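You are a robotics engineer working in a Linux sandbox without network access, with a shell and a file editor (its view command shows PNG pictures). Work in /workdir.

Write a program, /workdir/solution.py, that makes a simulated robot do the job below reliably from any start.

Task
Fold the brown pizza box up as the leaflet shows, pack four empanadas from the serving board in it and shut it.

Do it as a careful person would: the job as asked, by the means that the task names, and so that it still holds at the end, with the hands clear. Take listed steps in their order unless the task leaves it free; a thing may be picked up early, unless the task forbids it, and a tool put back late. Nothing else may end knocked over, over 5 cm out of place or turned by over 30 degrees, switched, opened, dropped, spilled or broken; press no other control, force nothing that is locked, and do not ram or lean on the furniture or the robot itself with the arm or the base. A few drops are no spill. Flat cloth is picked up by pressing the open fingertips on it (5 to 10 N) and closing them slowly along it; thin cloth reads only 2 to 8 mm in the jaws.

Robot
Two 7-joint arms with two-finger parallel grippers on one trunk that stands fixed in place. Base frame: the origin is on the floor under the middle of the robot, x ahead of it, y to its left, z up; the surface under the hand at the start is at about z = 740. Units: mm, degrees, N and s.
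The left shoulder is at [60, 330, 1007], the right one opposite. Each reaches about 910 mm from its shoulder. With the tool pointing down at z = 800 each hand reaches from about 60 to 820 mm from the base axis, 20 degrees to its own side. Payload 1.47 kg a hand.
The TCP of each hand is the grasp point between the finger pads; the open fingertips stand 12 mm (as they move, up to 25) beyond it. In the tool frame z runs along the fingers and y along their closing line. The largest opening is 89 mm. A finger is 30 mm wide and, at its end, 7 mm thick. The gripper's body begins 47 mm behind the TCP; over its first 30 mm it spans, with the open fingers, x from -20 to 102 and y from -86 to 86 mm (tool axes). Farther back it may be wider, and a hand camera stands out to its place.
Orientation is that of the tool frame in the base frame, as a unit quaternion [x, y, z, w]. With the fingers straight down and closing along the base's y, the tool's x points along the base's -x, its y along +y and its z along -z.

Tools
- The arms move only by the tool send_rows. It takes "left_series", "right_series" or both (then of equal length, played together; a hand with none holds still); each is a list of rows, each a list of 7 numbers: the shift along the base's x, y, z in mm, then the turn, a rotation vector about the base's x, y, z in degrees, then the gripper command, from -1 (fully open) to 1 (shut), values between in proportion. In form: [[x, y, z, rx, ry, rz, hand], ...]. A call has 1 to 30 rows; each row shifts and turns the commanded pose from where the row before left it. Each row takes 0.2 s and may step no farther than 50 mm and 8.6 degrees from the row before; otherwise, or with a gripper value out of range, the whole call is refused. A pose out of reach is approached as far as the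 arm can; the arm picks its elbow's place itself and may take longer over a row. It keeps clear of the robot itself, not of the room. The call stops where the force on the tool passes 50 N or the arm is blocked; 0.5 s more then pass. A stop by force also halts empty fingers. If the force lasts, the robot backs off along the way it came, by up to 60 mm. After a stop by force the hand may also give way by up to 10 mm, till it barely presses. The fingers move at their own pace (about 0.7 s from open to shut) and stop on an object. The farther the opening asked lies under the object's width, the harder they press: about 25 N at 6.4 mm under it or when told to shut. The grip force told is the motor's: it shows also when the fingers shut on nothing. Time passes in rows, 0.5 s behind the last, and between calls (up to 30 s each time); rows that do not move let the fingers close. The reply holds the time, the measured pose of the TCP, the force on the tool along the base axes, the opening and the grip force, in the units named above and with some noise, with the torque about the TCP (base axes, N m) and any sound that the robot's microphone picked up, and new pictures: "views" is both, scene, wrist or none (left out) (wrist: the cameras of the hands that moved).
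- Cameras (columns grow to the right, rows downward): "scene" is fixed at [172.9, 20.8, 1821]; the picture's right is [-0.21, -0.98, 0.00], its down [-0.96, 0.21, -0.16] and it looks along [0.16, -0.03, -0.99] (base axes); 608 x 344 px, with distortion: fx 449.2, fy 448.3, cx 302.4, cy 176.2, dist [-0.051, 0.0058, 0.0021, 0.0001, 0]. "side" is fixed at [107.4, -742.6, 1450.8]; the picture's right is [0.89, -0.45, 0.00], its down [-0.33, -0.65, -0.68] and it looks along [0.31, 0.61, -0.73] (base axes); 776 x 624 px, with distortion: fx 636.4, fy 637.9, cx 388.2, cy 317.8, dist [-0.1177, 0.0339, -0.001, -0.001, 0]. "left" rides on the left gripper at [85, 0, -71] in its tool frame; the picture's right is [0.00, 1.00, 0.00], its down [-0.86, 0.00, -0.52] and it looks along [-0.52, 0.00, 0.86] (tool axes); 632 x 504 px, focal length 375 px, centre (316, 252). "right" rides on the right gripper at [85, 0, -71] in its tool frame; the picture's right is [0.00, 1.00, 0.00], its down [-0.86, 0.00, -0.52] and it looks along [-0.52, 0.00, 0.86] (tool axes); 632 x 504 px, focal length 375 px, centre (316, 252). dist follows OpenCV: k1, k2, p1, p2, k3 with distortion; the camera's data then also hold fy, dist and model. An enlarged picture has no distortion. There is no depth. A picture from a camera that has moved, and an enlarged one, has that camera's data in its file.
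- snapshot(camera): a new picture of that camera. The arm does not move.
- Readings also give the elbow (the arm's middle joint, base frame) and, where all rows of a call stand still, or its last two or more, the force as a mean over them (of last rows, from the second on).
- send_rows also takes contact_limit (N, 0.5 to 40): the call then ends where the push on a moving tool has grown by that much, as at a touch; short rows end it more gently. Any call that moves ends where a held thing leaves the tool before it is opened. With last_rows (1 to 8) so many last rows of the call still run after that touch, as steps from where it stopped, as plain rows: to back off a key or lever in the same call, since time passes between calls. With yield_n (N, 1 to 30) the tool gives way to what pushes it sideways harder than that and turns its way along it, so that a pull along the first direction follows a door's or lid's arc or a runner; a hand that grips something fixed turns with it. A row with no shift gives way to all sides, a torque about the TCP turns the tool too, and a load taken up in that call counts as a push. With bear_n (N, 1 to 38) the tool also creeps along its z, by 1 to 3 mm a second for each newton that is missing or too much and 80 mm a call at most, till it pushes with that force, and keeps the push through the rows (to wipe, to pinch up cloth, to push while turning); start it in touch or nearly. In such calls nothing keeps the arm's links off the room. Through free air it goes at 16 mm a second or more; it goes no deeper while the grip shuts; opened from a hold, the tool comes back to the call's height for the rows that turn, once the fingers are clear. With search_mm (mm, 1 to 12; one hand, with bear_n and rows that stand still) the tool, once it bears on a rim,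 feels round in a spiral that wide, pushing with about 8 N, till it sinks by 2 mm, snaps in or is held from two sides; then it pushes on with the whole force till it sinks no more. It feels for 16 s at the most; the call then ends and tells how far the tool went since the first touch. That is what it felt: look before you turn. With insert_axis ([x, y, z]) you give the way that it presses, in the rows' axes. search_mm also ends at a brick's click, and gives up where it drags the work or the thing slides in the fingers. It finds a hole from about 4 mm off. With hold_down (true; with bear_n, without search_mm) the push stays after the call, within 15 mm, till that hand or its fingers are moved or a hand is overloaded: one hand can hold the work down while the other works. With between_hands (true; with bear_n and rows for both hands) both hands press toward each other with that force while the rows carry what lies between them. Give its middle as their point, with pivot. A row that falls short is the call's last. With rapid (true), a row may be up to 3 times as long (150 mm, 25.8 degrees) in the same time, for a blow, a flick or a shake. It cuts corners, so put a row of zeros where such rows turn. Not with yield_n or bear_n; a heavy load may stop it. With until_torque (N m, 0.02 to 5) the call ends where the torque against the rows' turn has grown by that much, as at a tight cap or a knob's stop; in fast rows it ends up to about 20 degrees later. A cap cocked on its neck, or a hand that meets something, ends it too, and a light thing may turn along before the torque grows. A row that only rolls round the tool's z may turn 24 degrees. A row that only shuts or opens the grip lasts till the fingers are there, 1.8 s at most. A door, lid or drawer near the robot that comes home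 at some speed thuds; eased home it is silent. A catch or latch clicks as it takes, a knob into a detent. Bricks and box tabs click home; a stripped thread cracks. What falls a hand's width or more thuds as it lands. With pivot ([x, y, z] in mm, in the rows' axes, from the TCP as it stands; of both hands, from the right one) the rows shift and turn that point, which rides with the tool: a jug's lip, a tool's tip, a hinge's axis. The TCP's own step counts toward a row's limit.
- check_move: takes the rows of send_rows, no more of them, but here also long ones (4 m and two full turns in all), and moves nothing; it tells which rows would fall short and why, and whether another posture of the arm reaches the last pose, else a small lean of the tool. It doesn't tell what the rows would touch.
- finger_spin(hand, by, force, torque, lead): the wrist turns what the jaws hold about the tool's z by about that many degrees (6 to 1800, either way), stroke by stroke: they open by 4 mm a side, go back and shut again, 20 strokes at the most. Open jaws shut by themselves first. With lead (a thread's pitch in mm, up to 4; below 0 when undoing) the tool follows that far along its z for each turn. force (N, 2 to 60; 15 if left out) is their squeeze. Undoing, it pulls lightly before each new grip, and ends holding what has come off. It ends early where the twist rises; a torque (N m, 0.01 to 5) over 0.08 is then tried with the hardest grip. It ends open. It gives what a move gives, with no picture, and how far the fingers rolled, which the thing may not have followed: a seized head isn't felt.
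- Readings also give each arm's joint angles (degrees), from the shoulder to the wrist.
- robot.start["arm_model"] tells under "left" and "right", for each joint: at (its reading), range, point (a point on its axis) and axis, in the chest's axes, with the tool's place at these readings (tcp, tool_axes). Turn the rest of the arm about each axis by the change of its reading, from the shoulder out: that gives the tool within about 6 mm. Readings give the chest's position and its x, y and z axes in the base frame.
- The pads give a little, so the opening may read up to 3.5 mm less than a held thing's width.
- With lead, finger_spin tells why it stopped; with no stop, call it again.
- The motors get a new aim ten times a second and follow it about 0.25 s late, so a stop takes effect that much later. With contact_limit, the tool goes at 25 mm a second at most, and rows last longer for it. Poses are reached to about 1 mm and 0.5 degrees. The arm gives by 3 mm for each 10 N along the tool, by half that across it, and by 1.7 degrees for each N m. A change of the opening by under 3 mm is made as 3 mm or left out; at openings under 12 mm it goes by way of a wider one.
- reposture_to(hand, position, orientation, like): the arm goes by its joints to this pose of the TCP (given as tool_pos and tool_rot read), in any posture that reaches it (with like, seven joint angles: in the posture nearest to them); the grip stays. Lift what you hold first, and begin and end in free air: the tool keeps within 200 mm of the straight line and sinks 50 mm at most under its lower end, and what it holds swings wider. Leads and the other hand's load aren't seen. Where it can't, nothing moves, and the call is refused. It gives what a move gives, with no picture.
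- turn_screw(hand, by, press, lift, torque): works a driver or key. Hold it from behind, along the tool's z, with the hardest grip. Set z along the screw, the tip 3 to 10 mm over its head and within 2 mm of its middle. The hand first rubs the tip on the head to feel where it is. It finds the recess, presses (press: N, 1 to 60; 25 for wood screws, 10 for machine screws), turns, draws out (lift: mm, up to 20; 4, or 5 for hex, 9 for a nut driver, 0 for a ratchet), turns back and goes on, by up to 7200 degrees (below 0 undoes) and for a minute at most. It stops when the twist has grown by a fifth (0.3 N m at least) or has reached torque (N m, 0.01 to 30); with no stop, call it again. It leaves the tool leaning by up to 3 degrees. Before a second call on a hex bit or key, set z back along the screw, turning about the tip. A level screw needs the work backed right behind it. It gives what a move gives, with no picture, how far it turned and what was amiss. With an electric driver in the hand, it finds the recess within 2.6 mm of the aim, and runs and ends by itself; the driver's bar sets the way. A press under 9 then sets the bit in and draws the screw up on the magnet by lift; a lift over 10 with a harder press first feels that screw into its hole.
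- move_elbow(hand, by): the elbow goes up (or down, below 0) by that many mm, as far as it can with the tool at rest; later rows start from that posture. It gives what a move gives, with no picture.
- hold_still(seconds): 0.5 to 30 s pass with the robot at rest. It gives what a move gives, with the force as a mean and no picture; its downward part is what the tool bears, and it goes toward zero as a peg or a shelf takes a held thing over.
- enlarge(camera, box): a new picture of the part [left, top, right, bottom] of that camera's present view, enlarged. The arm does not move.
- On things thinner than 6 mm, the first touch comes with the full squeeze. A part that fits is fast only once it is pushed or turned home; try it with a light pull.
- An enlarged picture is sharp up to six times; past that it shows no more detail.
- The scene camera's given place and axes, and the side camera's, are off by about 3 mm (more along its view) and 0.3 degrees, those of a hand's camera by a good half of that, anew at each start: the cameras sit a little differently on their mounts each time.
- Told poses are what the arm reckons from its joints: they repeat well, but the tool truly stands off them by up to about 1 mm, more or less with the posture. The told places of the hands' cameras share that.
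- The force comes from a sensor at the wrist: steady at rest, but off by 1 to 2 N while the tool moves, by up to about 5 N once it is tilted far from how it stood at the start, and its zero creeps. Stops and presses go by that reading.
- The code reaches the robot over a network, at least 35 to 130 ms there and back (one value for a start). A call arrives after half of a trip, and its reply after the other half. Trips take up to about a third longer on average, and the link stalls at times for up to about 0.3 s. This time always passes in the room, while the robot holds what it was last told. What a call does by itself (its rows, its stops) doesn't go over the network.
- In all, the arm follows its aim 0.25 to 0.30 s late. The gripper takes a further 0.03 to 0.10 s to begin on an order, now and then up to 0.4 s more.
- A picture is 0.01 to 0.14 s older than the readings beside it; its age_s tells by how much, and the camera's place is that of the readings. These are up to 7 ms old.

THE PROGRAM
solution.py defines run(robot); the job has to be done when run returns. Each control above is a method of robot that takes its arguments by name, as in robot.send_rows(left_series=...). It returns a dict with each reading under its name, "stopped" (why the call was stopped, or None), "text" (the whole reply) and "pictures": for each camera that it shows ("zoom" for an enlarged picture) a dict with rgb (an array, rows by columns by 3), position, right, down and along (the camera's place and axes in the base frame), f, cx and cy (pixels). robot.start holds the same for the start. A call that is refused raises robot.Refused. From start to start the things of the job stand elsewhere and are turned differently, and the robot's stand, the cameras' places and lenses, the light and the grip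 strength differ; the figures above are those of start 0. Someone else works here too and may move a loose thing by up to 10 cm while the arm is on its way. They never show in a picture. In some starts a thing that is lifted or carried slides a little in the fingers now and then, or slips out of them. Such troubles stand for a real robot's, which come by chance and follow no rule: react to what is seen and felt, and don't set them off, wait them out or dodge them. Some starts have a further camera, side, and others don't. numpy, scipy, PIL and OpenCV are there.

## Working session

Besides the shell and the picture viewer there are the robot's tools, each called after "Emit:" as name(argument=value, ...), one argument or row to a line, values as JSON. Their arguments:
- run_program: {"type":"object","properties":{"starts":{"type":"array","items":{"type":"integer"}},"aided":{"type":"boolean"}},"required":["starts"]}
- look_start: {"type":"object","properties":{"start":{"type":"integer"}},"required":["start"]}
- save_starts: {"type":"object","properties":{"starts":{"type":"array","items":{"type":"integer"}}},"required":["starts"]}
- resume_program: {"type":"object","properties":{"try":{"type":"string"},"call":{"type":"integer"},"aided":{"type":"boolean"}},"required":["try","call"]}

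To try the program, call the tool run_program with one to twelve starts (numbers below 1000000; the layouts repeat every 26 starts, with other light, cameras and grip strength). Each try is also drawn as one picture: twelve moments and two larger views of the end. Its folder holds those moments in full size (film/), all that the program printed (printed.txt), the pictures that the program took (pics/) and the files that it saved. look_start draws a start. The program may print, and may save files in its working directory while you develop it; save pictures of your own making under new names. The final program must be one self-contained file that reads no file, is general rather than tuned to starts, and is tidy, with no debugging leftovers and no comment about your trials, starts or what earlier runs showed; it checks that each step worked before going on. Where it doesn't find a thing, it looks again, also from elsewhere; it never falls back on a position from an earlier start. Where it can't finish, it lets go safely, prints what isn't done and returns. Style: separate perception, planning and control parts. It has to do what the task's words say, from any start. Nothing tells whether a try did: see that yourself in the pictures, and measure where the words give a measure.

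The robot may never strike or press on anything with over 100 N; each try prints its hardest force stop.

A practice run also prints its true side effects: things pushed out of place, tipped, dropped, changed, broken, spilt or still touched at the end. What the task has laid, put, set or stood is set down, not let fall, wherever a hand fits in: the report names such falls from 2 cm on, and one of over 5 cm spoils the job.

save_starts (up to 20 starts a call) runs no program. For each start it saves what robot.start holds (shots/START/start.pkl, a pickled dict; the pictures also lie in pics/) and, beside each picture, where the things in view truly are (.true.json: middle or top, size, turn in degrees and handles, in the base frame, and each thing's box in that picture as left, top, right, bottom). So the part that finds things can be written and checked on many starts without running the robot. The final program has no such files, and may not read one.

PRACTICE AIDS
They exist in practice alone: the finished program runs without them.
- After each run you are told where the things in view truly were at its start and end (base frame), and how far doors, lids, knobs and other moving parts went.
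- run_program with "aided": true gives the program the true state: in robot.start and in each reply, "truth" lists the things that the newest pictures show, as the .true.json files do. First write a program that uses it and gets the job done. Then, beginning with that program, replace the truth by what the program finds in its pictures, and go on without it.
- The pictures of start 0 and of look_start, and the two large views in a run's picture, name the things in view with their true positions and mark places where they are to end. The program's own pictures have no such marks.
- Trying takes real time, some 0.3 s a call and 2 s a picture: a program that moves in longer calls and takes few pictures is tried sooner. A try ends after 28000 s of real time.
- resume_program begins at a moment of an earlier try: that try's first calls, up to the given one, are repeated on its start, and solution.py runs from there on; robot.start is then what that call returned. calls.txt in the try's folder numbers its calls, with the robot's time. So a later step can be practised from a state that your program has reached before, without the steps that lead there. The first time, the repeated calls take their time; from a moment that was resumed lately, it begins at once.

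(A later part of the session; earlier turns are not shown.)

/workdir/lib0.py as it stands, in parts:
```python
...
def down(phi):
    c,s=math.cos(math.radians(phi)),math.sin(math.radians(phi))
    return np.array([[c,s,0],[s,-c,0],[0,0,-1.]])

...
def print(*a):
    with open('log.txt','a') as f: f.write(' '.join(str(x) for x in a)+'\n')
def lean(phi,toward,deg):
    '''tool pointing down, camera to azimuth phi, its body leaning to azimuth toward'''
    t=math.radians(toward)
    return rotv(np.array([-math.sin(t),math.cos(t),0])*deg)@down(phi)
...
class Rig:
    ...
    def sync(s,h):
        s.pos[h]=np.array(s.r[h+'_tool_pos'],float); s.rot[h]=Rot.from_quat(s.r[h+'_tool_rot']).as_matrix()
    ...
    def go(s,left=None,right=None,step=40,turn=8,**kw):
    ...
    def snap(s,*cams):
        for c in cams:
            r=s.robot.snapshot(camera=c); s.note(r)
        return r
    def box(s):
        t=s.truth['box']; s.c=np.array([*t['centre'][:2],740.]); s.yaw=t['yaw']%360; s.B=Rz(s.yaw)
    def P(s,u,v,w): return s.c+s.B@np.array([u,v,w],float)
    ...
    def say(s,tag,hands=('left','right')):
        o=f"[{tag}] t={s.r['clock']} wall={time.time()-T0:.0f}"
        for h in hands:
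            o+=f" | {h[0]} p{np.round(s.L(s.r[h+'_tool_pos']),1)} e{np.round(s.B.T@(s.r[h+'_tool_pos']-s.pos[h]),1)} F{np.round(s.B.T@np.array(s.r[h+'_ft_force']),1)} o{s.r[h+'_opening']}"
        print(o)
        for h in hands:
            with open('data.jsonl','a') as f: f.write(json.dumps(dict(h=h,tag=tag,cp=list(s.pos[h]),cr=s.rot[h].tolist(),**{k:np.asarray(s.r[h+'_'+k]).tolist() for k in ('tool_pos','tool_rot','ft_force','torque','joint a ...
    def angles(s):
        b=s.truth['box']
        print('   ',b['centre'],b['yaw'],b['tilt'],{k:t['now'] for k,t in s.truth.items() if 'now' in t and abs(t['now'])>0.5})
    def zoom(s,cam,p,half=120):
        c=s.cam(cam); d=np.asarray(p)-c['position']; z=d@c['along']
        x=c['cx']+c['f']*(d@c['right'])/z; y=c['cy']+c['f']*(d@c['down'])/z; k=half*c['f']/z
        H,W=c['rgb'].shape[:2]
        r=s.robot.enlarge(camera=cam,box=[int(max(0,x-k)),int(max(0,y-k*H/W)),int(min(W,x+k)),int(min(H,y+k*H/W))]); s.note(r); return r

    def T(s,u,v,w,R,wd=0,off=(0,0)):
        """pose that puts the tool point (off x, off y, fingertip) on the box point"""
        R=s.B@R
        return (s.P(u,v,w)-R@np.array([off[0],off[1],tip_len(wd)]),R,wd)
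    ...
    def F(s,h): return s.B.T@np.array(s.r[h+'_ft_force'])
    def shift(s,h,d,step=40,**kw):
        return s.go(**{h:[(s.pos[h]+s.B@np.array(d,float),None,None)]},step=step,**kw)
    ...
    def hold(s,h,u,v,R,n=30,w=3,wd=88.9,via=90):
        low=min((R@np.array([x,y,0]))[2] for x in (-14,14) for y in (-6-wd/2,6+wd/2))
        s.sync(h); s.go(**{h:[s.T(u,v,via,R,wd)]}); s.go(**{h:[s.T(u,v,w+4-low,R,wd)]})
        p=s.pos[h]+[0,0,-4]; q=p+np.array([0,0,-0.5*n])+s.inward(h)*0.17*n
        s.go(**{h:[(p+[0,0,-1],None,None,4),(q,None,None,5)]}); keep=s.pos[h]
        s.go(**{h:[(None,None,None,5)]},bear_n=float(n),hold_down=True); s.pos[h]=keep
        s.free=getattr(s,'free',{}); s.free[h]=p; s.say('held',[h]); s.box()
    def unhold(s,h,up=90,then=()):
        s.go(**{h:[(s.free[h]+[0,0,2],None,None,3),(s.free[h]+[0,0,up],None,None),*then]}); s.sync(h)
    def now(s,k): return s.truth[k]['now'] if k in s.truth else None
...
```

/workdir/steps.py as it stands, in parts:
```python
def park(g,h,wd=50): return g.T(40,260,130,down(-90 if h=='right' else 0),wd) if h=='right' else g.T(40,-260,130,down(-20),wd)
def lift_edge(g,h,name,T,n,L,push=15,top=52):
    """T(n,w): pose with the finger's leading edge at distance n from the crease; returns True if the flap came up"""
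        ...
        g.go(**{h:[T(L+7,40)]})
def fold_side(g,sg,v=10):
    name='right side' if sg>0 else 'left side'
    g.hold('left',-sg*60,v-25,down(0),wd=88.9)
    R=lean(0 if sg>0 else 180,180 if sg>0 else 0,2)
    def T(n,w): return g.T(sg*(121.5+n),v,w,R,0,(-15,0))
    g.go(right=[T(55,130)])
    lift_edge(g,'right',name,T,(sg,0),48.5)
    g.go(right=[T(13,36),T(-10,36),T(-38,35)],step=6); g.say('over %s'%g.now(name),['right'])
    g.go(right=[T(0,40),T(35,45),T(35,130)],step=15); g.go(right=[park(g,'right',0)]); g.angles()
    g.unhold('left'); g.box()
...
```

View /workdir/my/m.png

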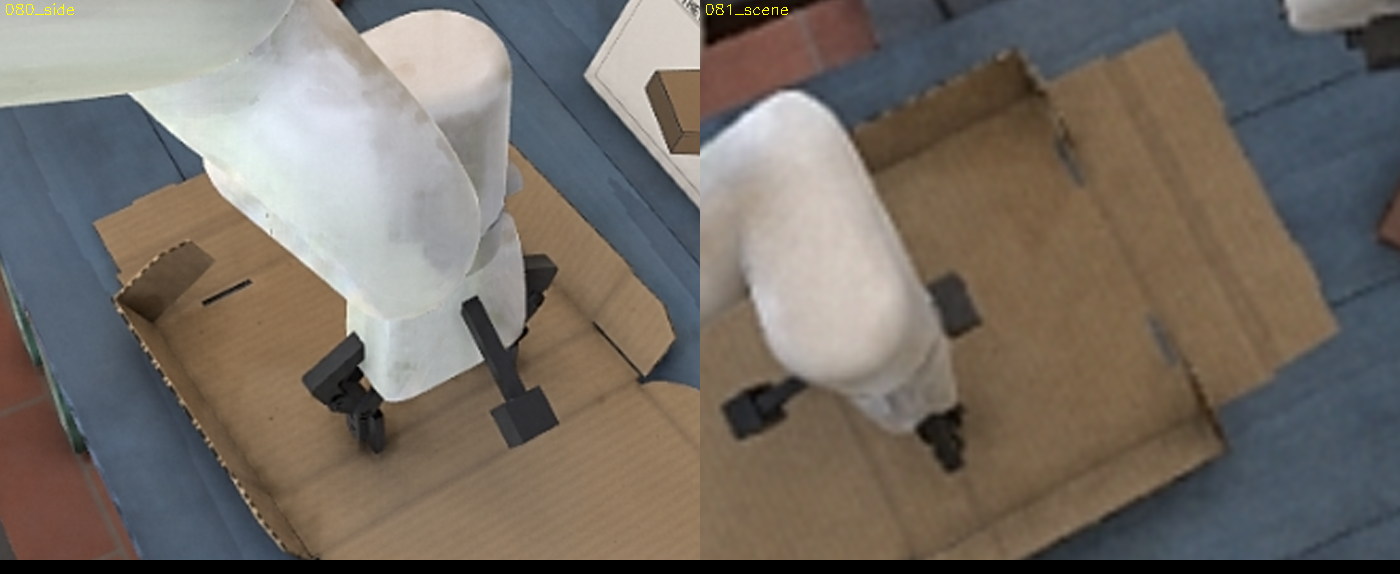

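```bash
cd /workdir
cat > kin.py <<'EOF'
import numpy as np, math
from scipy.spatial.transform import Rotation as Rot
class Arm:
    def __init__(s,start,h):
        m=start['arm_model'][h]; C=np.array(start['chest axes']).T; o=np.array(start['chest position'])
        s.at=np.radians(m['at']); s.lo,s.hi=np.radians(m['range']).T
        s.pt=np.array(m['point'])@C.T+o; s.ax=np.array(m['axis'])@C.T; s.ax/=np.linalg.norm(s.ax,axis=1)[:,None]
        s.tcp=C@m['tcp']+o; s.R=C@np.array(m['tool_axes']).T
    def fk(s,q):
        R=np.eye(3); t=np.zeros(3); P=[];A=[]
        for p,a,d in zip(s.pt,s.ax,q-s.at):
            P.append(R@p+t); A.append(R@a)
            K=np.array([[0,-a[2],a[1]],[a[2],0,-a[0]],[-a[1],a[0],0]]); Q=np.eye(3)+math.sin(d)*K+(1-math.cos(d))*K@K
            t=t+R@(p-Q@p); R=R@Q
        p=R@s.tcp+t; P=np.array(P); A=np.array(A)
        return p,R@s.R,P,np.vstack([np.cross(A,p-P).T,A.T])
EOF
python3 - <<'EOF'
import json,pickle,numpy as np,glob
from kin import *
np.set_printoptions(suppress=True,precision=1,linewidth=200)
st=pickle.load(open('shots/15/start.pkl','rb')); arms={h:Arm(st,h) for h in('left','right')}
for f in sorted(glob.glob('runs/01[56]*/data.jsonl')):
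  for l in open(f):
    d=json.loads(l); a=arms[d['h']]; q=np.radians(d['joint angles']); p,R,P,J=a.fk(q)
    Rm=Rot.from_quat(d['tool_rot']).as_matrix(); er=np.degrees(Rot.from_matrix(Rm@np.array(d['cr']).T).as_rotvec())
    print(d['h'][0],d['tag'][:8].ljust(8),np.array(d['joint angles']),'fk-meas',p-d['tool_pos'],'e',np.array(d['tool_pos'])-d['cp'],'er',er,'F',np.array(d['ft_force']),d['torque'])
EOF
```

```text
l held     [  58.5   37.5    0.   101.2   -0.3   41.1 -116.2] fk-meas [ 0.5 -0.9  0.2] e [ 3.5 -4.4 14.3] er [0. 0. 0.] F [-3.8  6.  29.5] [0.66, 0.22, 0.01]
r push0    [ 19.7  33.4  -3.3 107.2   2.1  36.5  10.3] fk-meas [-0.3  0.6 -0.2] e [ 4.6 -0.1  3.1] er [ 0.1 -1.   0. ] F [8.6 0.6 0.2] [0.03, -0.19, 0.0]
r push     [ 19.8  33.1  -3.4 107.8   2.1  35.6  10.4] fk-meas [0.3 0.5 0.3] e [7.4 0.1 5.2] er [ 0.2 -1.5  0. ] F [13.1  0.6  0.5] [0.0, -0.26, 0.01]
r push     [ 19.8  33.   -3.4 108.1   2.   35.3  10.4] fk-meas [ 0.   0.4 -0.3] e [ 8.1 -0.1  6.2] er [ 0.2 -1.7  0. ] F [14.4  0.8  1.1] [0.03, -0.31, 0.01]
r arc 54.8 [ 20.4  25.6  -3.7 112.3   1.4  38.8  11.2] fk-meas [ 0.8 -0.   0. ] e [ 6.7 -1.   6.8] er [ 0.1 -1.4 -0.1] F [ 9.8 -1.4  6.2] [-0.06, -0.14, 0.02]
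r over 134 [ 21.9  16.7  -3.3 126.5   0.7  34.5  13.1] fk-meas [ 0.3 -0.2 -0.4] e [0.2 0.1 1.8] er [ 0.  -0.4  0. ] F [1.3 0.2 2.3] [-0.04, -0.02, 0.0]
l held     [  50.    48.7   -1.2   81.2    0.8   49.9 -126.3] fk-meas [ 0.1 -0.4 -0.2] e [ 3.3 -4.9 14.2] er [0. 0. 0.] F [-5.1  5.8 30.2] [0.67, 0.3, 0.01]
r push0    [  39.6  -19.1   -7.1  176.5   -2.7   24.7 -149.7] fk-meas [ 0.5  0.1 -0.3] e [-3.7 -1.4 -0.7] er [-0.1  0.5 -0.1] F [-8.7 -0.9  2.5] [0.01, 0.16, -0.01]
r push     [  39.3  -18.8   -7.5  176.1   -2.8   25.  -150.1] fk-meas [ 1.1 -0.1 -0.1] e [-5.1 -2.9 -1.8] er [-0.2  0.7  0. ] F [-9.8 -0.8  0.9] [0.0, 0.21, 0.0]
r push     [  39.3  -18.3   -7.7  175.7   -2.8   25.4 -150.4] fk-meas [ 0.2 -0.6 -0.6] e [-6.4 -3.4 -2.4] er [-0.3  1.   0. ] F [-13.3  -1.8   3.2] [-0.01, 0.26, 0.0]
r push     [  39.3  -18.3   -7.7  175.6   -2.8   25.4 -150.4] fk-meas [ 0.8  0.  -0.1] e [-7.  -3.6 -3.1] er [-0.3  1.  -0.1] F [-12.   -2.    0.4] [-0.02, 0.24, -0.01]
r push     [  39.2  -18.1   -7.8  175.4   -2.8   25.6 -150.4] fk-meas [ 0.5 -0.2 -0.4] e [-7.5 -4.1 -2.8] er [-0.4  1.2 -0.1] F [-13.2  -4.1   2.1] [-0.03, 0.27, -0.03]
r arc 58.4 [  37.5  -25.3   -8.2  170.6   -4.3   36.9 -151.1] fk-meas [ 0.7 -0.2 -0.5] e [-2.7 -2.8  0.1] er [-0.3  0.5 -0.3] F [-8.9 -4.5  7.7] [-0.09, 0.15, -0.06]
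r over 134 [  37.5  -12.2  -12.   161.2   -3.    32.4 -156.5] fk-meas [ 0.3 -0.  -0.3] e [ 1.2 -0.5  1.3] er [ 0.2 -0.2 -0.1] F [-1.7  0.3  3.5] [0.0, 0.0, -0.01]
r held     [ -4.7  10.   15.4 147.4  -6.3  22.9 101.4] fk-meas [ 1.1 -0.   0.1] e [2.2 0.4 7.5] er [0. 0. 0.] F [-2.   0.8 15.3] [-0.07, 0.27, -0.03]
l ear 101. [  48.8   25.5    7.9  118.7   -6.    36.2 -174.1] fk-meas [-0.4 -0.2 -0.6] e [1.5 1.3 0.2] er [ 0.  -0.2  0.1] F [0.8 0.5 2. ] [-0.02, 0.0, 0.03]
l ear 153. [  51.9   30.1    8.7  111.2   -7.2   39.3 -169.9] fk-meas [-0.3  0.5 -0.2] e [ 0.8  0.6 -0.6] er [ 0.  -0.2 -0. ] F [0.2 0.5 0.5] [-0.01, -0.02, 0.0]
l ear 172. [  53.1   30.3    9.1  110.9   -7.6   39.4 -168.1] fk-meas [ 0.2 -0.1 -0.5] e [ 0.8  1.6 -0.2] er [ 0.  -0.2  0.1] F [1.  0.7 0.1] [0.01, 0.0, 0.0]
l ear 103. [  -1.    61.4   61.7   90.5  -58.3   65.1 -159.9] fk-meas [ 0.2 -0.  -0.2] e [ 0.2 -0.   0.2] er [-0.2  0.2  0.1] F [-0.4  0.4  0.4] [0.01, -0.01, 0.01]
l ear 156. [   8.    65.9   59.5   77.   -57.3   68.9 -162.8] fk-meas [ 0.7  0.2 -0. ] e [ 0.5 -0.  -0.1] er [-0.2  0.2  0.1] F [-0.6  0.3  0.5] [0.0, -0.03, 0.0]
l ear 172. [  10.4   67.7   58.7   71.8  -56.8   70.4 -165. ] fk-meas [ 0.8  0.6 -0.8] e [-0.9  0.4 -0.9] er [-0.1  0.3  0.1] F [-2.7  1.1 -0.8] [0.03, 0.06, 0.0]
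```

```bash
cd /workdir; cat > fitk.py <<'EOF'
import json,pickle,numpy as np,glob,sys
from kin import *
from scipy.optimize import nnls
np.set_printoptions(suppress=True,precision=2,linewidth=200)
A=[];b=[];tags=[]
for f in sorted(glob.glob(sys.argv[1]+'/data.jsonl')):
  st=pickle.load(open('shots/%s/start.pkl'%f.split('start')[1].split('/')[0],'rb')); arms={h:Arm(st,h) for h in('left','right')}
  for l in open(f):
    d=json.loads(l); a=arms[d['h']]; q=np.radians(d['joint angles']); p,R,P,J=a.fk(q)
    Rm=Rot.from_quat(d['tool_rot']).as_matrix(); er=Rot.from_matrix(Rm@np.array(d['cr']).T).as_rotvec()
    W=np.r_[d['ft_force'],np.array(d['torque'])*1000]; tau=J.T@W
    e=np.r_[np.array(d['tool_pos'])-d['cp'],er*200]; M=J*tau; M[3:]*=200
    n=3 if d['tag']=='held' else 6
    if np.linalg.norm(W[:3])<5: continue
    A.append(M[:n]); b.append(e[:n]); tags.append(d['h']+d['tag'])
c,_=nnls(np.vstack(A)*1e-6,np.concatenate(b)); print('compliance rad/kNm',c, 'k',1e3/np.maximum(c,1e-6))
for M,e,t in zip(A,b,tags): print(t[:12].ljust(12),e[:3],e[:3]-(M@c*1e-6)[:3])
EOF
python3 fitk.py 'runs/01[56]*'
```

```text
compliance rad/kNm [ 1.95  1.27  0.    0.64 15.34  4.91 31.16] k [5.14e+02 7.89e+02 1.00e+09 1.56e+03 6.52e+01 2.04e+02 3.21e+01]
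leftheld     [ 3.54 -4.36 14.35] [0.08 1.09 2.04]
rightpush0   [ 4.57 -0.05  3.09] [-0.22 -0.05 -0.52]
rightpush    [7.45 0.13 5.16] [ 0.17  0.35 -0.38]
rightpush    [ 8.09 -0.09  6.24] [-0.15 -0.07 -0.23]
rightarc 54. [ 6.66 -0.97  6.82] [-0.48  0.04  0.32]
leftheld     [ 3.29 -4.92 14.25] [-1.55  0.28 -1.33]
rightpush0   [-3.71 -1.42 -0.68] [-0.16  0.39  0.94]
rightpush    [-5.13 -2.9  -1.84] [-0.69 -0.64  0.22]
rightpush    [-6.4  -3.42 -2.39] [-0.6  -0.45  0.22]
rightpush    [-7.   -3.59 -3.14] [-1.18 -0.48 -0.4 ]
rightpush    [-7.53 -4.12 -2.79] [-1.02 -0.43  0.26]
rightarc 58. [-2.7  -2.84  0.09] [ 0.41 -1.24  1.39]
rightheld    [2.16 0.44 7.55] [-0.88 -0.1   4.58]
```

```bash
cd /workdir
cat >> steps.py <<'EOF'
def ang(g,*ks): return ' '.join('%s=%s'%(''.join(w[0] for w in k.split()),g.now(k)) for k in ks)
FRONT=('front wall','wall top','inner wall','left side','right side','left front ear','right front ear')
EOF
cat > e13.py <<'EOF'
def run(robot):
    g=Rig(robot); g.snap('side','scene'); g.box()
    g.go(right=[(None,None,88.9,6)],bear_n=30.,hold_down=True)
    g.go(left=[g.T(0,-230,130,down(60)),g.T(0,-230,130,down(165)),g.T(0,-200,130,down(270))])
    R=lean(270,90,2)
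    def T(n,w): return g.T(0,-(81.5+n),w,R,0,(-15,0))
    g.box(); g.snap('scene')
    lift_edge(g,'left','front wall',T,(0,-1),100,12); print(ang(g,*FRONT))
    for n,w in ((35,74),(15,72),(0,70),(-10,68),(-20,66),(-30,62),(-40,58)):
        g.go(left=[T(n,w)],step=8); g.say('n=%d '%n+ang(g,*FRONT),['left'])
        if n in(0,-20,-40): g.zoom('side',g.P(0,-80,30),190)
EOF
cat lib0.py steps.py e13.py > solution.py
```

```text
(no output)
```

Emit:
resume_program(
  try="runs/016_start15",
  call=61,
  aided=true,
)

```text
start 15: the program ran to its end; ended at 158 s after 30 calls; force stops 0; side effects: emp box is still touched; emp box inner is still touched; emp box back is still touched; picture: runs/017_start15/film.png
truly, at the start (base frame, mm): brown pizza box middle [424.0, -174.0, 741.0], turned -175.0 degrees; empanada middle [411.0, 253.0, 766.0], turned -144.0 degrees; brown pizza box inside top [424.0, -176.0, 743.0], turned -175.0 degrees; empanada middle [355.0, 305.0, 766.0], turned -135.0 degrees; empanada middle [455.0, 190.0, 766.0], turned -137.0 degrees; empanada middle [508.0, 136.0, 766.0], turned -142.0 degrees; brown pizza box left side middle [569.0, -161.0, 741.0], turned to 0.0 degrees (shut 90.0, open 0.0); brown pizza box back wall middle [434.0, -279.0, 741.0], turned to -0.0 degrees (shut 90.0, open 0.0); brown pizza box left back ear middle [578.0, -266.0, 741.0], turned to 0.0 degrees (shut 90.0, open 0.0); brown pizza box front wall middle [415.0, -68.0, 741.0], turned to -0.0 degrees (shut 90.0, open 0.0); brown pizza box left front ear middle [560.0, -54.0, 741.0], turned to -0.0 degrees (shut 90.0, open 0.0); brown pizza box wall top middle [412.0, -41.0, 741.0], turned to -0.0 degrees (shut 90.0, open 0.0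); serving board middle [431.0, 223.0, 746.0], turned -139.0 degrees; brown pizza box inner wall middle [410.0, -15.0, 741.0], turned to -0.0 degrees (shut 90.0, open 0.0); brown pizza box lid middle [442.0, -379.0, 741.0], turned to 0.0 degrees (shut 90.0, open 0.0); brown pizza box right side middle [279.0, -187.0, 741.0], turned to 0.0 degrees (shut 90.0, open 0.0)
truly, at the end (base frame, mm): brown pizza box middle [430.0, -178.0, 741.0], turned -175.0 degrees; empanada middle [411.0, 253.0, 766.0], turned -144.0 degrees; brown pizza box inside top [430.0, -180.0, 743.0], turned -175.0 degrees; empanada middle [355.0, 305.0, 766.0], turned -135.0 degrees; empanada middle [455.0, 190.0, 766.0], turned -137.0 degrees; empanada middle [508.0, 136.0, 766.0], turned -142.0 degrees; brown pizza box inner wall middle [427.0, -142.0, 804.0], turned to 7.9 degrees (shut 90.0, open 0.0); brown pizza box back wall middle [440.0, -283.0, 741.0], turned to 0.0 degrees (shut 90.0, open 0.0); brown pizza box wall top middle [425.0, -122.0, 786.0], turned to 12.1 degrees (shut 90.0, open 0.0); brown pizza box front wall middle [424.0, -108.0, 763.0], turned to 118.6 degrees (shut 90.0, open 0.0); brown pizza box lid middle [449.0, -383.0, 741.0], turned to -0.0 degrees (shut 90.0, open 0.0); brown pizza box right front ear middle [298.0, -139.0, 767.0], turned to 159.5 degrees (shut 90.0, open 0.0); brown pizza box right back ear middle [303.0, -295.0, 760.0], turned to -1.4 degrees (shut 90.0, open 0.0); brown pizza box left back ear middle [576.0, -271.0, 760.0], turned to -0.5 degrees (shut 90.0, open 0.0); brown pizza box left front ear middle [553.0, -116.0, 767.0], turned to 157.8 degrees (shut 90.0, open 0.0); brown pizza box right side middle [294.0, -190.0, 761.0], turned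 to 51.9 degrees (shut 90.0, open 0.0)
truly, parts that move: brown pizza box left side turns from 90 (shut) to 0 (open) degrees: 0 at the start, 0 to 75.8 on the way, 52.7 at the end; brown pizza box back wall turns from 90 (shut) to 0 (open) degrees: -0 at the start, -0 to 0.4 on the way, 0 at the end; brown pizza box left back ear turns from 90 (shut) to 0 (open) degrees: 0 at the start, -0.5 to 0 on the way, -0.5 at the end; brown pizza box front wall turns from 90 (shut) to 0 (open) degrees: -0 at the start, -0 to 118.6 on the way, 118.6 at the end; brown pizza box left front ear turns from 90 (shut) to 0 (open) degrees: -0 at the start, -0.5 to 172 on the way, 157.8 at the end; brown pizza box wall top turns from 90 (shut) to 0 (open) degrees: -0 at the start, -1.5 to 13 on the way, 12.1 at the end; brown pizza box inner wall turns from 90 (shut) to 0 (open) degrees: -0 at the start, -1 to 8.9 on the way, 7.9 at the end; brown pizza box lid turns from 90 (shut) to 0 (open) degrees: 0 at the start, 0 to 0 on the way, -0 at the end
```

```bash
cd /workdir; d=$(ls -d runs/*|tail -1); cat $d/log.txt; ls $d/pics | grep png | tr '\n' ' '; tail -1 $d/calls.txt; python3 crop.py - 3 230 425 -150 zoom
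```

```text
[push0] t=132.6 wall=214 | l p[  -0.  -196.5   24.8] e[-0.  -5.9 -0.7] F[  1.9 -10.6   5.8] o0.0
[push] t=133.4 wall=219 | l p[  -0.1 -196.3   24.9] e[-0.1 -6.4 -2.3] F[  0.  -10.1   1.3] o0.0
[push] t=134.2 wall=223 | l p[  -0.2 -196.2   24.9] e[-0.2 -7.2 -2.3] F[ -0.1 -10.    0.9] o0.0
[push] t=135.1 wall=227 | l p[  -0.3 -196.    24.9] e[-0.3 -8.  -2.2] F[  1.2 -12.7   2.7] o0.0
[arc 3.6] t=138.3 wall=242 | l p[  -0.  -149.6  106.2] e[-0.   0.  -0.2] F[0.2 0.1 0.2] o0.0
[push0] t=143.6 wall=260 | l p[   0.5 -196.    24.9] e[ 0.5 -5.4 -0.6] F[  1.8 -11.    5.9] o0.0
[push] t=144.5 wall=264 | l p[   0.5 -195.9   25. ] e[ 0.5 -5.7 -2.2] F[ 0.3 -9.   1.1] o0.0
[push] t=145.3 wall=268 | l p[   0.4 -195.8   25. ] e[ 0.4 -7.2 -2.3] F[ -0.1 -10.3   1.3] o0.0
[push] t=146.2 wall=273 | l p[   0.4 -195.6   25. ] e[ 0.4 -7.8 -2.2] F[  1.2 -13.1   3. ] o0.0
[arc 46.9] t=149.4 wall=288 | l p[   0.5 -151.1  106. ] e[ 0.5 -1.8 -0.5] F[-0.1 -2.7  0.3] o0.0
fw=46.9 wt=10.0 iw=8.9 ls=52.7 rs=62.3 lfe=88.1 rfe=87.9
[n=35 fw=61.3 wt=9.0 iw=8.1 ls=52.7 rs=62.3 lfe=88.1 rfe=87.9] t=150.7 wall=294 | l p[   0.6 -131.9   99.3] e[ 0.6 -1.2  0.4] F[ 0.6 -2.5  1.4] o0.0
[n=15 fw=74.0 wt=8.4 iw=7.6 ls=52.7 rs=62.3 lfe=88.1 rfe=87.9] t=151.9 wall=299 | l p[   0.3 -111.6   96.8] e[ 0.3 -1.  -0.1] F[ 0.3 -1.8  1.1] o0.0
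[n=0 fw=87.4 wt=5.2 iw=4.0 ls=52.7 rs=62.3 lfe=89.0 rfe=88.4] t=152.9 wall=304 | l p[  0.2 -96.7  95.3] e[ 0.2 -1.   0.4] F[-0.1 -2.6  1.5] o0.0
[n=-10 fw=96.4 wt=4.5 iw=3.5 ls=52.7 rs=62.3 lfe=101.3 rfe=103.3] t=154.3 wall=311 | l p[  0.5 -86.7  92.8] e[ 0.5 -1.  -0.1] F[ 0.7 -2.6  1.3] o0.0
[n=-20 fw=104.6 wt=5.1 iw=3.5 ls=52.7 rs=61.0 lfe=119.3 rfe=129.3] t=155.3 wall=314 | l p[  0.7 -77.1  90.9] e[ 0.7 -1.4  0. ] F[ 0.3 -3.5  2.5] o0.0
[n=-30 fw=111.9 wt=8.0 iw=4.6 ls=52.7 rs=59.7 lfe=142.6 rfe=153.5] t=156.5 wall=320 | l p[  0.6 -67.7  87.4] e[ 0.6 -2.1  0.5] F[ 1.  -4.9  3.8] o0.0
[n=-40 fw=118.0 wt=13.0 iw=7.9 ls=52.7 rs=52.8 lfe=157.6 rfe=159.6] t=157.5 wall=325 | l p[  0.5 -59.2  82.9] e[ 0.5 -3.5  0. ] F[ 1.  -8.2  3.6] o0.0
083_scene.png 084_side.png 085_scene.png 090_scene.png 110_side.png 111_zoom.png 114_zoom.png 117_zoom.png 91 157.7 s enlarge
3
```

View /workdir/my/m.png

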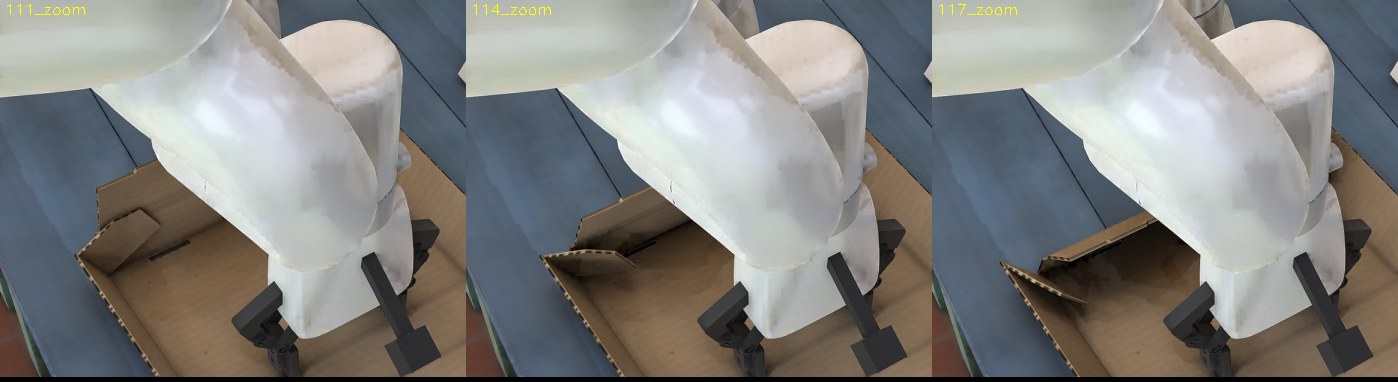

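```bash
cd /workdir
cat > e14.py <<'EOF'
def run(robot):
    g=Rig(robot); g.snap('side','scene'); g.box()
    sg=-1; name='left side'
    g.hold('left',60,-15,down(0),25)
    R=lean(180,0,2)
    def T(n,w): return g.T(sg*(121.5+n),10,w,R,0,(-15,0))
    g.go(right=[T(45,130)]); g.go(right=[T(45,36)]); g.go(right=[T(13,36),T(-10,36),T(-48,36)],step=8); g.say(ang(g,name),['right'])
    for n,w in ((-51,26),(-54,16),(-56,6),(-57,0)):
        g.go(right=[T(n,w)],step=3); g.say(ang(g,name,'left front ear'),['right'])
        if g.F('right')[2]>36: break
    g.go(right=[T(-48,36),T(-10,38),T(25,38),T(45,38)],step=4); g.say('rest '+ang(g,name,'left front ear'),['right'])
    g.go(right=[T(45,80),T(-60,80),T(-60,25)])
    for n,w in ((-10,25),(10,12)):
        g.go(right=[T(n,w)],step=8); g.say('back '+ang(g,name),['right'])
        g.go(right=[T(-30,30),T(-60,30)],step=6); g.say('rest '+ang(g,name),['right'])
EOF
cat lib0.py steps.py e14.py > solution.py
```

```text
(no output)
```

Emit:
resume_program(
  try="runs/015_start15",
  call=37,
  aided=true,
)

```text
start 15: the program ran to its end; ended at 119 s after 20 calls; force stops 0; side effects: emp box is still touched; picture: runs/018_start15/film.png
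truly, at the start (base frame, mm): brown pizza box middle [424.0, -174.0, 741.0], turned -175.0 degrees; empanada middle [411.0, 253.0, 766.0], turned -144.0 degrees; brown pizza box inside top [424.0, -176.0, 743.0], turned -175.0 degrees; empanada middle [355.0, 305.0, 766.0], turned -135.0 degrees; empanada middle [455.0, 190.0, 766.0], turned -137.0 degrees; empanada middle [508.0, 136.0, 766.0], turned -142.0 degrees; brown pizza box left side middle [569.0, -161.0, 741.0], turned to 0.0 degrees (shut 90.0, open 0.0); brown pizza box back wall middle [434.0, -279.0, 741.0], turned to -0.0 degrees (shut 90.0, open 0.0); brown pizza box left back ear middle [578.0, -266.0, 741.0], turned to 0.0 degrees (shut 90.0, open 0.0); brown pizza box front wall middle [415.0, -68.0, 741.0], turned to -0.0 degrees (shut 90.0, open 0.0); brown pizza box left front ear middle [560.0, -54.0, 741.0], turned to -0.0 degrees (shut 90.0, open 0.0); brown pizza box wall top middle [412.0, -41.0, 741.0], turned to -0.0 degrees (shut 90.0, open 0.0); serving board middle [431.0, 223.0, 746.0], turned -139.0 degrees; brown pizza box inner wall middle [410.0, -15.0, 741.0], turned to -0.0 degrees (shut 90.0, open 0.0); brown pizza box lid middle [442.0, -379.0, 741.0], turned to 0.0 degrees (shut 90.0, open 0.0); brown pizza box right side middle [279.0, -187.0, 741.0], turned to 0.0 degrees (shut 90.0, open 0.0)
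truly, at the end (base frame, mm): brown pizza box middle [465.0, -174.0, 742.0], turned -174.0 degrees; empanada middle [411.0, 253.0, 766.0], turned -144.0 degrees; brown pizza box inside top [465.0, -175.0, 743.0], turned -174.0 degrees; empanada middle [355.0, 305.0, 766.0], turned -135.0 degrees; empanada middle [455.0, 190.0, 766.0], turned -137.0 degrees; empanada middle [508.0, 136.0, 766.0], turned -142.0 degrees; brown pizza box right side middle [333.0, -187.0, 763.0], turned to 62.8 degrees (shut 90.0, open 0.0); brown pizza box left side middle [590.0, -161.0, 765.0], turned to 79.9 degrees (shut 90.0, open 0.0); brown pizza box right front ear middle [322.0, -80.0, 763.0], turned to -1.4 degrees (shut 90.0, open 0.0); brown pizza box back wall middle [475.0, -279.0, 741.0], turned to -0.0 degrees (shut 90.0, open 0.0); brown pizza box right back ear middle [342.0, -292.0, 763.0], turned to -1.4 degrees (shut 90.0, open 0.0); brown pizza box front wall middle [454.0, -69.0, 742.0], turned to 0.0 degrees (shut 90.0, open 0.0); brown pizza box left back ear middle [613.0, -261.0, 763.0], turned to -29.3 degrees (shut 90.0, open 0.0); brown pizza box wall top middle [451.0, -41.0, 742.0], turned to 0.0 degrees (shut 90.0, open 0.0); brown pizza box left front ear middle [592.0, -56.0, 763.0], turned to -26.9 degrees (shut 90.0, open 0.0); brown pizza box inner wall middle [449.0, -15.0, 742.0], turned to -0.0 degrees (shut 90.0, open 0.0)
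truly, parts that move: brown pizza box left side turns from 90 (shut) to 0 (open) degrees: 0 at the start, 0 to 161.8 on the way, 79.9 at the end; brown pizza box back wall turns from 90 (shut) to 0 (open) degrees: -0 at the start, -0 to -0 on the way, -0 at the end; brown pizza box left back ear turns from 90 (shut) to 0 (open) degrees: 0 at the start, -78.9 to 0 on the way, -29.3 at the end; brown pizza box front wall turns from 90 (shut) to 0 (open) degrees: -0 at the start, -0 to -0 on the way, 0 at the end; brown pizza box left front ear turns from 90 (shut) to 0 (open) degrees: -0 at the start, -78.9 to -0 on the way, -26.9 at the end; brown pizza box wall top turns from 90 (shut) to 0 (open) degrees: -0 at the start, -0 to -0 on the way, 0 at the end; brown pizza box inner wall turns from 90 (shut) to 0 (open) degrees: -0 at the start, -0 to -0 on the way, -0 at the end; brown pizza box lid turns from 90 (shut) to 0 (open) degrees: 0 at the start, 0 to 0 on the way, -0 at the end
```

```bash
cd /workdir; d=$(ls -d runs/*|tail -1); cat $d/log.txt; tail -1 $d/calls.txt
```

```text
[held] t=82.5 wall=25 | l p[ 59.9 -16.1  14.7] e[-2.   2.7 12. ] F[ 2.1 -4.3 24.4] o89.2
[ls=128.9] t=90.6 wall=53 | r p[-90.7  14.   64.1] e[-3.1  4.   3.2] F[-1.3 -0.1  2.6] o0.0
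[ls=134.6 lfe=-0.9] t=92.4 wall=62 | r p[-86.9  10.6  60.9] e[-2.3  0.6 10. ] F[ 6.6  0.5 11.4] o0.0
[ls=144.9 lfe=-21.8] t=94.2 wall=70 | r p[-82.6  10.4  54.2] e[-1.   0.4 13.3] F[12.7  2.5 23.2] o0.0
[ls=160.9 lfe=-76.7] t=95.7 wall=76 | r p[-79.3  10.6  42.6] e[ 0.4  0.6 11.7] F[13.4  0.9 24.4] o0.0
[ls=161.8 lfe=-78.9] t=96.9 wall=81 | r p[-79.5  10.4  41.6] e[-0.9  0.4 16.7] F[17.   2.5 36.4] o0.0
[rest ls=82.4 lfe=-37.5] t=105.0 wall=112 | r p[-180.4   10.4   62.5] e[ 0.3  0.4 -0.4] F[-0.2  0.3 -0.5] o0.0
STOP stopped in row 7 (right hand): the arm was blocked; the commanded pose is now the measured one
[back ls=80.9] t=109.2 wall=127 | r p[-124.3    7.5   50.3] e[ 1.3 -2.5  0.4] F[ 2.4 -0.4  1.6] o0.0
[rest ls=81.1] t=112.2 wall=138 | r p[-74.5   7.5  55.2] e[ 1.1 -2.5  0.3] F[-0.3  0.2 -0.2] o0.0
[back ls=79.6] t=114.9 wall=148 | r p[-144.5    7.2   37.1] e[ 1.1 -2.8  0.2] F[ 3.2 -0.5  1.7] o0.0
[rest ls=79.9] t=118.5 wall=160 | r p[-74.8   6.9  54.5] e[ 0.9 -3.1 -0.4] F[-0.3  0.3 -0.4] o0.0
57 118.5 s send_rows
```

```bash
cd /workdir
python3 - <<'EOF'
s=open('/workdir/steps.py').read()
a=s.index("def fold_side"); b=s.index("def ang(")
s=s[:a]+'''def turn_to(g,h,t,*phis): g.go(**{h:[(t[0],g.B@down(p),t[2]) for p in phis]})
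def tipw(g,h): return g.r[h+'_tool_pos'][2]-740-24.4
def fold_side(g,sg,v=10):
    name='right side' if sg>0 else 'left side'
    g.hold('left',-sg*62,v-25,down(0 if sg<0 else 180))
    R=lean(0 if sg>0 else 180,180 if sg>0 else 0,2)
    def T(n,w): return g.T(sg*(121.5+n),v,w,R,0,(-15,0))
    g.go(right=[T(55,130)])
    lift_edge(g,'right',name,T,(sg,0),48.5)
    g.go(right=[T(13,36),T(-10,36),T(-46,36),T(-51,26),T(-54,16),T(-55,11)],step=5); g.say('over %s'%g.now(name),['right'])
    for i in range(4):
        if tipw(g,'right')<18.6 or g.F('right')[2]>33: break
        g.shift('right',[-sg*0.5,0,-4],2); g.say('press %s'%g.now(name),['right'])
    g.go(right=[T(-48,36),T(-15,38),(*T(0,38),4),(*T(14,38),6),T(25,45)],step=8); g.go(right=[T(35,130),park(g,'right',0)]); g.angles()
    g.unhold('left'); g.box()
def fold_ear(g,h,sg,end,phi,top=160):
    """sg: +1 right side; end: -1 front, +1 back"""
    name=('right' if sg>0 else 'left')+(' front ear' if end<0 else ' back ear')
    R=down(phi)
    def T(a,r,w=8):
        a=math.radians(a); return g.T(sg*(121.5-r*math.sin(a)),end*(78.2+r*math.cos(a)),w,R)
    g.sync(h); g.go(**{h:[T(-80,62,110)]}); g.go(**{h:[T(-80,62)]})
    g.go(**{h:[T(a,46) for a in np.linspace(-65,top,18)]}); g.say('ear %s side %s'%(g.now(name),g.now(name.split()[0]+' side')),[h])
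    g.go(**{h:[T(a,46) for a in np.linspace(top-10,35,8)]+[T(35,46,110)]}); g.angles()
'''+s[b:]
open('/workdir/steps.py','w').write(s)
EOF
cat > e15.py <<'EOF'
def run(robot):
    g=Rig(robot); g.box()
    g.go(right=[park(g,'right',0)],left=[park(g,'left',88.9)]); g.snap('scene','side')
    fold_side(g,-1); g.snap('side')
    turn_to(g,'left',g.T(0,-60,100,down(0),88.9),90,180)
    fold_side(g,1); g.go(left=[g.T(40,-260,130,down(90),0)]); g.snap('side','scene'); g.angles(); print('CALL',g.calls)
    g.go(right=[park(g,'right',88.9)[:1]+(g.B@down(180),88.9),g.T(0,130,130,down(90),88.9)])
    g.hold('right',-20,68,lean(90,90,15),30)
    g.snap('side')
    fold_ear(g,'left',1,-1,30,135); g.snap('side')
    fold_ear(g,'left',-1,-1,150,135); g.go(left=[g.T(0,-200,130,down(210)),g.T(0,-200,130,down(270))]); g.snap('side','scene'); g.angles(); g.box()
    R=lean(270,90,2)
    def T(n,w): return g.T(0,-(81.5+n),w,R,0,(-15,0))
    lift_edge(g,'left','front wall',T,(0,-1),100,15); print(ang(g,*FRONT))
    g.go(left=[T(35,80),T(15,82)],step=8); print(ang(g,*FRONT))
    g.go(left=[T(50,78),T(95,70),T(95,120)],step=10); g.go(left=[g.T(15,-175,110,down(180))]); g.snap('scene'); print(ang(g,*FRONT))
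EOF
cat lib0.py steps.py e15.py > solution.py
```

```text
(no output)
```

Emit:
run_program(
  starts=[15],
  aided=true,
)

```text
start 15: the program ran to its end; ended at 162 s after 74 calls; force stops 0; side effects: emp box is still touched; picture: runs/019_start15/film.png
truly, at the start (base frame, mm): brown pizza box middle [424.0, -174.0, 741.0], turned -175.0 degrees; empanada middle [411.0, 253.0, 766.0], turned -144.0 degrees; brown pizza box inside top [424.0, -176.0, 743.0], turned -175.0 degrees; empanada middle [355.0, 305.0, 766.0], turned -135.0 degrees; empanada middle [455.0, 190.0, 766.0], turned -137.0 degrees; empanada middle [508.0, 136.0, 766.0], turned -142.0 degrees; brown pizza box left side middle [569.0, -161.0, 741.0], turned to 0.0 degrees (shut 90.0, open 0.0); brown pizza box back wall middle [434.0, -279.0, 741.0], turned to -0.0 degrees (shut 90.0, open 0.0); brown pizza box left back ear middle [578.0, -266.0, 741.0], turned to 0.0 degrees (shut 90.0, open 0.0); brown pizza box front wall middle [415.0, -68.0, 741.0], turned to -0.0 degrees (shut 90.0, open 0.0); brown pizza box left front ear middle [560.0, -54.0, 741.0], turned to -0.0 degrees (shut 90.0, open 0.0); brown pizza box wall top middle [412.0, -41.0, 741.0], turned to -0.0 degrees (shut 90.0, open 0.0); serving board middle [431.0, 223.0, 746.0], turned -139.0 degrees; brown pizza box inner wall middle [410.0, -15.0, 741.0], turned to -0.0 degrees (shut 90.0, open 0.0); brown pizza box lid middle [442.0, -379.0, 741.0], turned to 0.0 degrees (shut 90.0, open 0.0); brown pizza box right side middle [279.0, -187.0, 741.0], turned to 0.0 degrees (shut 90.0, open 0.0)
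truly, at the end (base frame, mm): brown pizza box middle [431.0, -181.0, 741.0], turned -175.0 degrees; empanada middle [411.0, 253.0, 766.0], turned -144.0 degrees; brown pizza box inside top [431.0, -183.0, 743.0], turned -175.0 degrees; empanada middle [355.0, 305.0, 766.0], turned -135.0 degrees; empanada middle [455.0, 190.0, 766.0], turned -137.0 degrees; empanada middle [508.0, 136.0, 766.0], turned -142.0 degrees; brown pizza box back wall middle [440.0, -287.0, 742.0], turned to 0.3 degrees (shut 90.0, open 0.0); brown pizza box inner wall middle [417.0, -36.0, 786.0], turned to 1.2 degrees (shut 90.0, open 0.0); brown pizza box wall top middle [419.0, -57.0, 770.0], turned to 1.2 degrees (shut 90.0, open 0.0); brown pizza box left back ear middle [579.0, -268.0, 763.0], turned to -37.0 degrees (shut 90.0, open 0.0); brown pizza box left side middle [554.0, -170.0, 766.0], turned to 83.6 degrees (shut 90.0, open 0.0); brown pizza box lid middle [449.0, -387.0, 742.0], turned to -0.4 degrees (shut 90.0, open 0.0); brown pizza box front wall middle [421.0, -80.0, 755.0], turned to 33.5 degrees (shut 90.0, open 0.0); brown pizza box right side middle [307.0, -193.0, 766.0], turned to 83.6 degrees (shut 90.0, open 0.0); brown pizza box right back ear middle [300.0, -294.0, 763.0], turned to -37.1 degrees (shut 90.0, open 0.0); brown pizza box right front ear middle [328.0, -107.0, 769.0], turned to 79.3 degrees (shut 90.0, open 0.0)
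truly, parts that move: brown pizza box left side turns from 90 (shut) to 0 (open) degrees: 0 at the start, 0 to 161.1 on the way, 83.6 at the end; brown pizza box back wall turns from 90 (shut) to 0 (open) degrees: -0 at the start, -0 to 0.6 on the way, 0.3 at the end; brown pizza box left back ear turns from 90 (shut) to 0 (open) degrees: 0 at the start, -78.2 to 0 on the way, -37 at the end; brown pizza box front wall turns from 90 (shut) to 0 (open) degrees: -0 at the start, -0 to 72.6 on the way, 33.5 at the end; brown pizza box left front ear turns from 90 (shut) to 0 (open) degrees: -0 at the start, -78.2 to 153.7 on the way, 78.3 at the end; brown pizza box wall top turns from 90 (shut) to 0 (open) degrees: -0 at the start, -1.6 to 11 on the way, 1.2 at the end; brown pizza box inner wall turns from 90 (shut) to 0 (open) degrees: -0 at the start, -1.2 to 9.9 on the way, 1.2 at the end; brown pizza box lid turns from 90 (shut) to 0 (open) degrees: 0 at the start, -0.4 to 0 on the way, -0.4 at the end
```

```bash
cd /workdir; d=$(ls -d runs/*|tail -1); cat $d/log.txt | grep -v push; tail -1 $d/calls.txt; grep -n snapshot $d/calls.txt | tr '\n' ' '
```

```text
[held] t=10.7 wall=29 | l p[ 61.7 -15.2  14.5] e[-2.6  4.3 14.3] F[ 3.7 -6.9 30. ] o89.2
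[arc 55.6] t=23.7 wall=88 | r p[-162.3   11.7   65.1] e[-6.6  1.7  7.2] F[-10.1   2.2   7. ] o0.0
[over 148.9] t=29.6 wall=112 | r p[-82.2   9.7  51.2] e[-1.5 -0.3 15.3] F[12.6  1.8 29.3] o0.0
[press 161.1] t=30.8 wall=118 | r p[-80.6  10.1  42.4] e[-0.5  0.1 10.5] F[ 8.2  4.1 23.1] o0.0
    [425.0, -176.0, 741.0] -175.0 0 {'left side': 82.9, 'left back ear': -37.2, 'left front ear': -35.1}
[held] t=54.8 wall=187 | l p[-61.9 -15.8  14.4] e[-2.9  3.4 14.2] F[ 4.9 -5.8 30.9] o89.6
[arc 57.9] t=69.7 wall=255 | r p[154.6  12.   67.1] e[ 3.4  2.  -0.5] F[8.5 4.2 6.6] o0.0
[over 161.1] t=75.0 wall=274 | r p[77.4 10.1 42.4] e[-3.3  0.1  6.5] F[ 4.5  2.5 18.4] o0.0
    [431.0, -178.0, 741.0] -175.0 0 {'left side': 82.9, 'left back ear': -37.1, 'left front ear': -35.1, 'right side': 82.3, 'right front ear': -37.0, 'right back ear': -37.1}
    [428.0, -177.0, 742.0] -175.0 0 {'left side': 82.9, 'left back ear': -37.1, 'left front ear': -35.1, 'right side': 82.3, 'right front ear': -37.0, 'right back ear': -37.1}
CALL 34
[held] t=101.5 wall=349 | r p[-19.5  70.8  17.8] e[-4.6 -1.  14.4] F[ 3.  -3.4 30.9] o89.2
[ear 154.1 side 81.7] t=110.4 wall=379 | l p[ 87.7 -46.2  32.9] e[-1.3 -0.5  0.5] F[-0.8 -0.1  0.2] o0.0
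    [429.0, -178.0, 741.0] -175.0 0 {'left side': 82.9, 'left back ear': -37.1, 'left front ear': -35.1, 'right side': 81.8, 'right front ear': 79.3, 'right back ear': -37.1}
[ear 153.7 side 85.0] t=124.0 wall=424 | l p[-88.2 -45.5  32.1] e[ 0.8  0.2 -0.3] F[ 0.7 -0.2  0.3] o0.0
    [429.0, -179.0, 741.0] -175.0 0 {'left side': 83.4, 'left back ear': -37.1, 'left front ear': 78.3, 'right side': 81.8, 'right front ear': 79.3, 'right back ear': -37.1}
    [429.0, -179.0, 741.0] -175.0 0 {'left side': 83.4, 'left back ear': -37.1, 'left front ear': 78.3, 'right side': 81.8, 'right front ear': 79.3, 'right back ear': -37.1}
[arc 4.0] t=141.8 wall=492 | l p[   1.  -147.2  107. ] e[ 1.   0.2 -0.3] F[0.1 0.2 0. ] o0.0
[arc 46.9] t=153.5 wall=535 | l p[  -0.6 -147.8  106.7] e[-0.6 -1.8 -0.3] F[-1.6 -3.3  1. ] o0.0
fw=46.9 wt=11.0 iw=9.9 ls=82.4 rs=82.4 lfe=80.0 rfe=80.0
fw=72.6 wt=8.8 iw=7.9 ls=81.8 rs=81.8 lfe=86.1 rfe=86.1
fw=33.5 wt=1.2 iw=1.2 ls=83.6 rs=83.6 lfe=78.3 rfe=79.3
74 161.9 s snapshot
2:2 3.0 s snapshot 3:3 3.1 s snapshot 19:19 42.1 s snapshot 38:38 88.7 s snapshot 39:39 88.8 s snapshot 45:45 101.6 s snapshot 50:50 113.6 s snapshot 56:56 130.9 s snapshot 57:57 131.1 s snapshot 74:74 161.9 s snapshot 
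```

```bash
cd /workdir
cat > e16.py <<'EOF'
def run(robot):
    g=Rig(robot); g.snap('side','scene'); g.box(); u=15
    R=down(180)
    def T(ni,w,no=None):
        """inner pad plane at ni, outer pad plane at no (n: in front of the front crease)"""
        no=ni if no is None else no
        return g.T(u,-(81.5+(ni+no)/2),w,R,no-ni)
    def step(tag,way,zoom=False,**k):
        g.go(left=way,**k); g.say(tag+' '+ang(g,*FRONT),['left'])
        if zoom: g.zoom('side',g.P(0,-80,30),170); g.snap('scene')
    c,s=lambda a:math.cos(math.radians(a)),lambda a:math.sin(math.radians(a))
    g.go(left=[T(105,110),T(105,48)])
    step('up',[T(100*c(a)+8.5,100*s(a)-9) for a in range(35,91,5)])
    for a0,a1 in ((5,20),(28,45),(52,68),(75,90)):
        step('roll %d'%a1,[T(7-4-42*s(a)+1.5*c(a),49+42*c(a)+5*s(a)) for a in np.linspace(a0,a1,4)],a1 in(45,90))
    step('open',[(*T(-38,55,12),5)])
    step('down',[T(-36,44,12),T(-34,35,5)],True,step=4)
    step('in',[T(-26,22,3)],step=4)
    step('in',[T(-16,16,2)],True,step=4)
    t=T(-8.5,16,1.5); step('shut',[(t[0],t[1],0,6)],True)
EOF
cat lib0.py steps.py e16.py > solution.py
```

```text
(no output)
```

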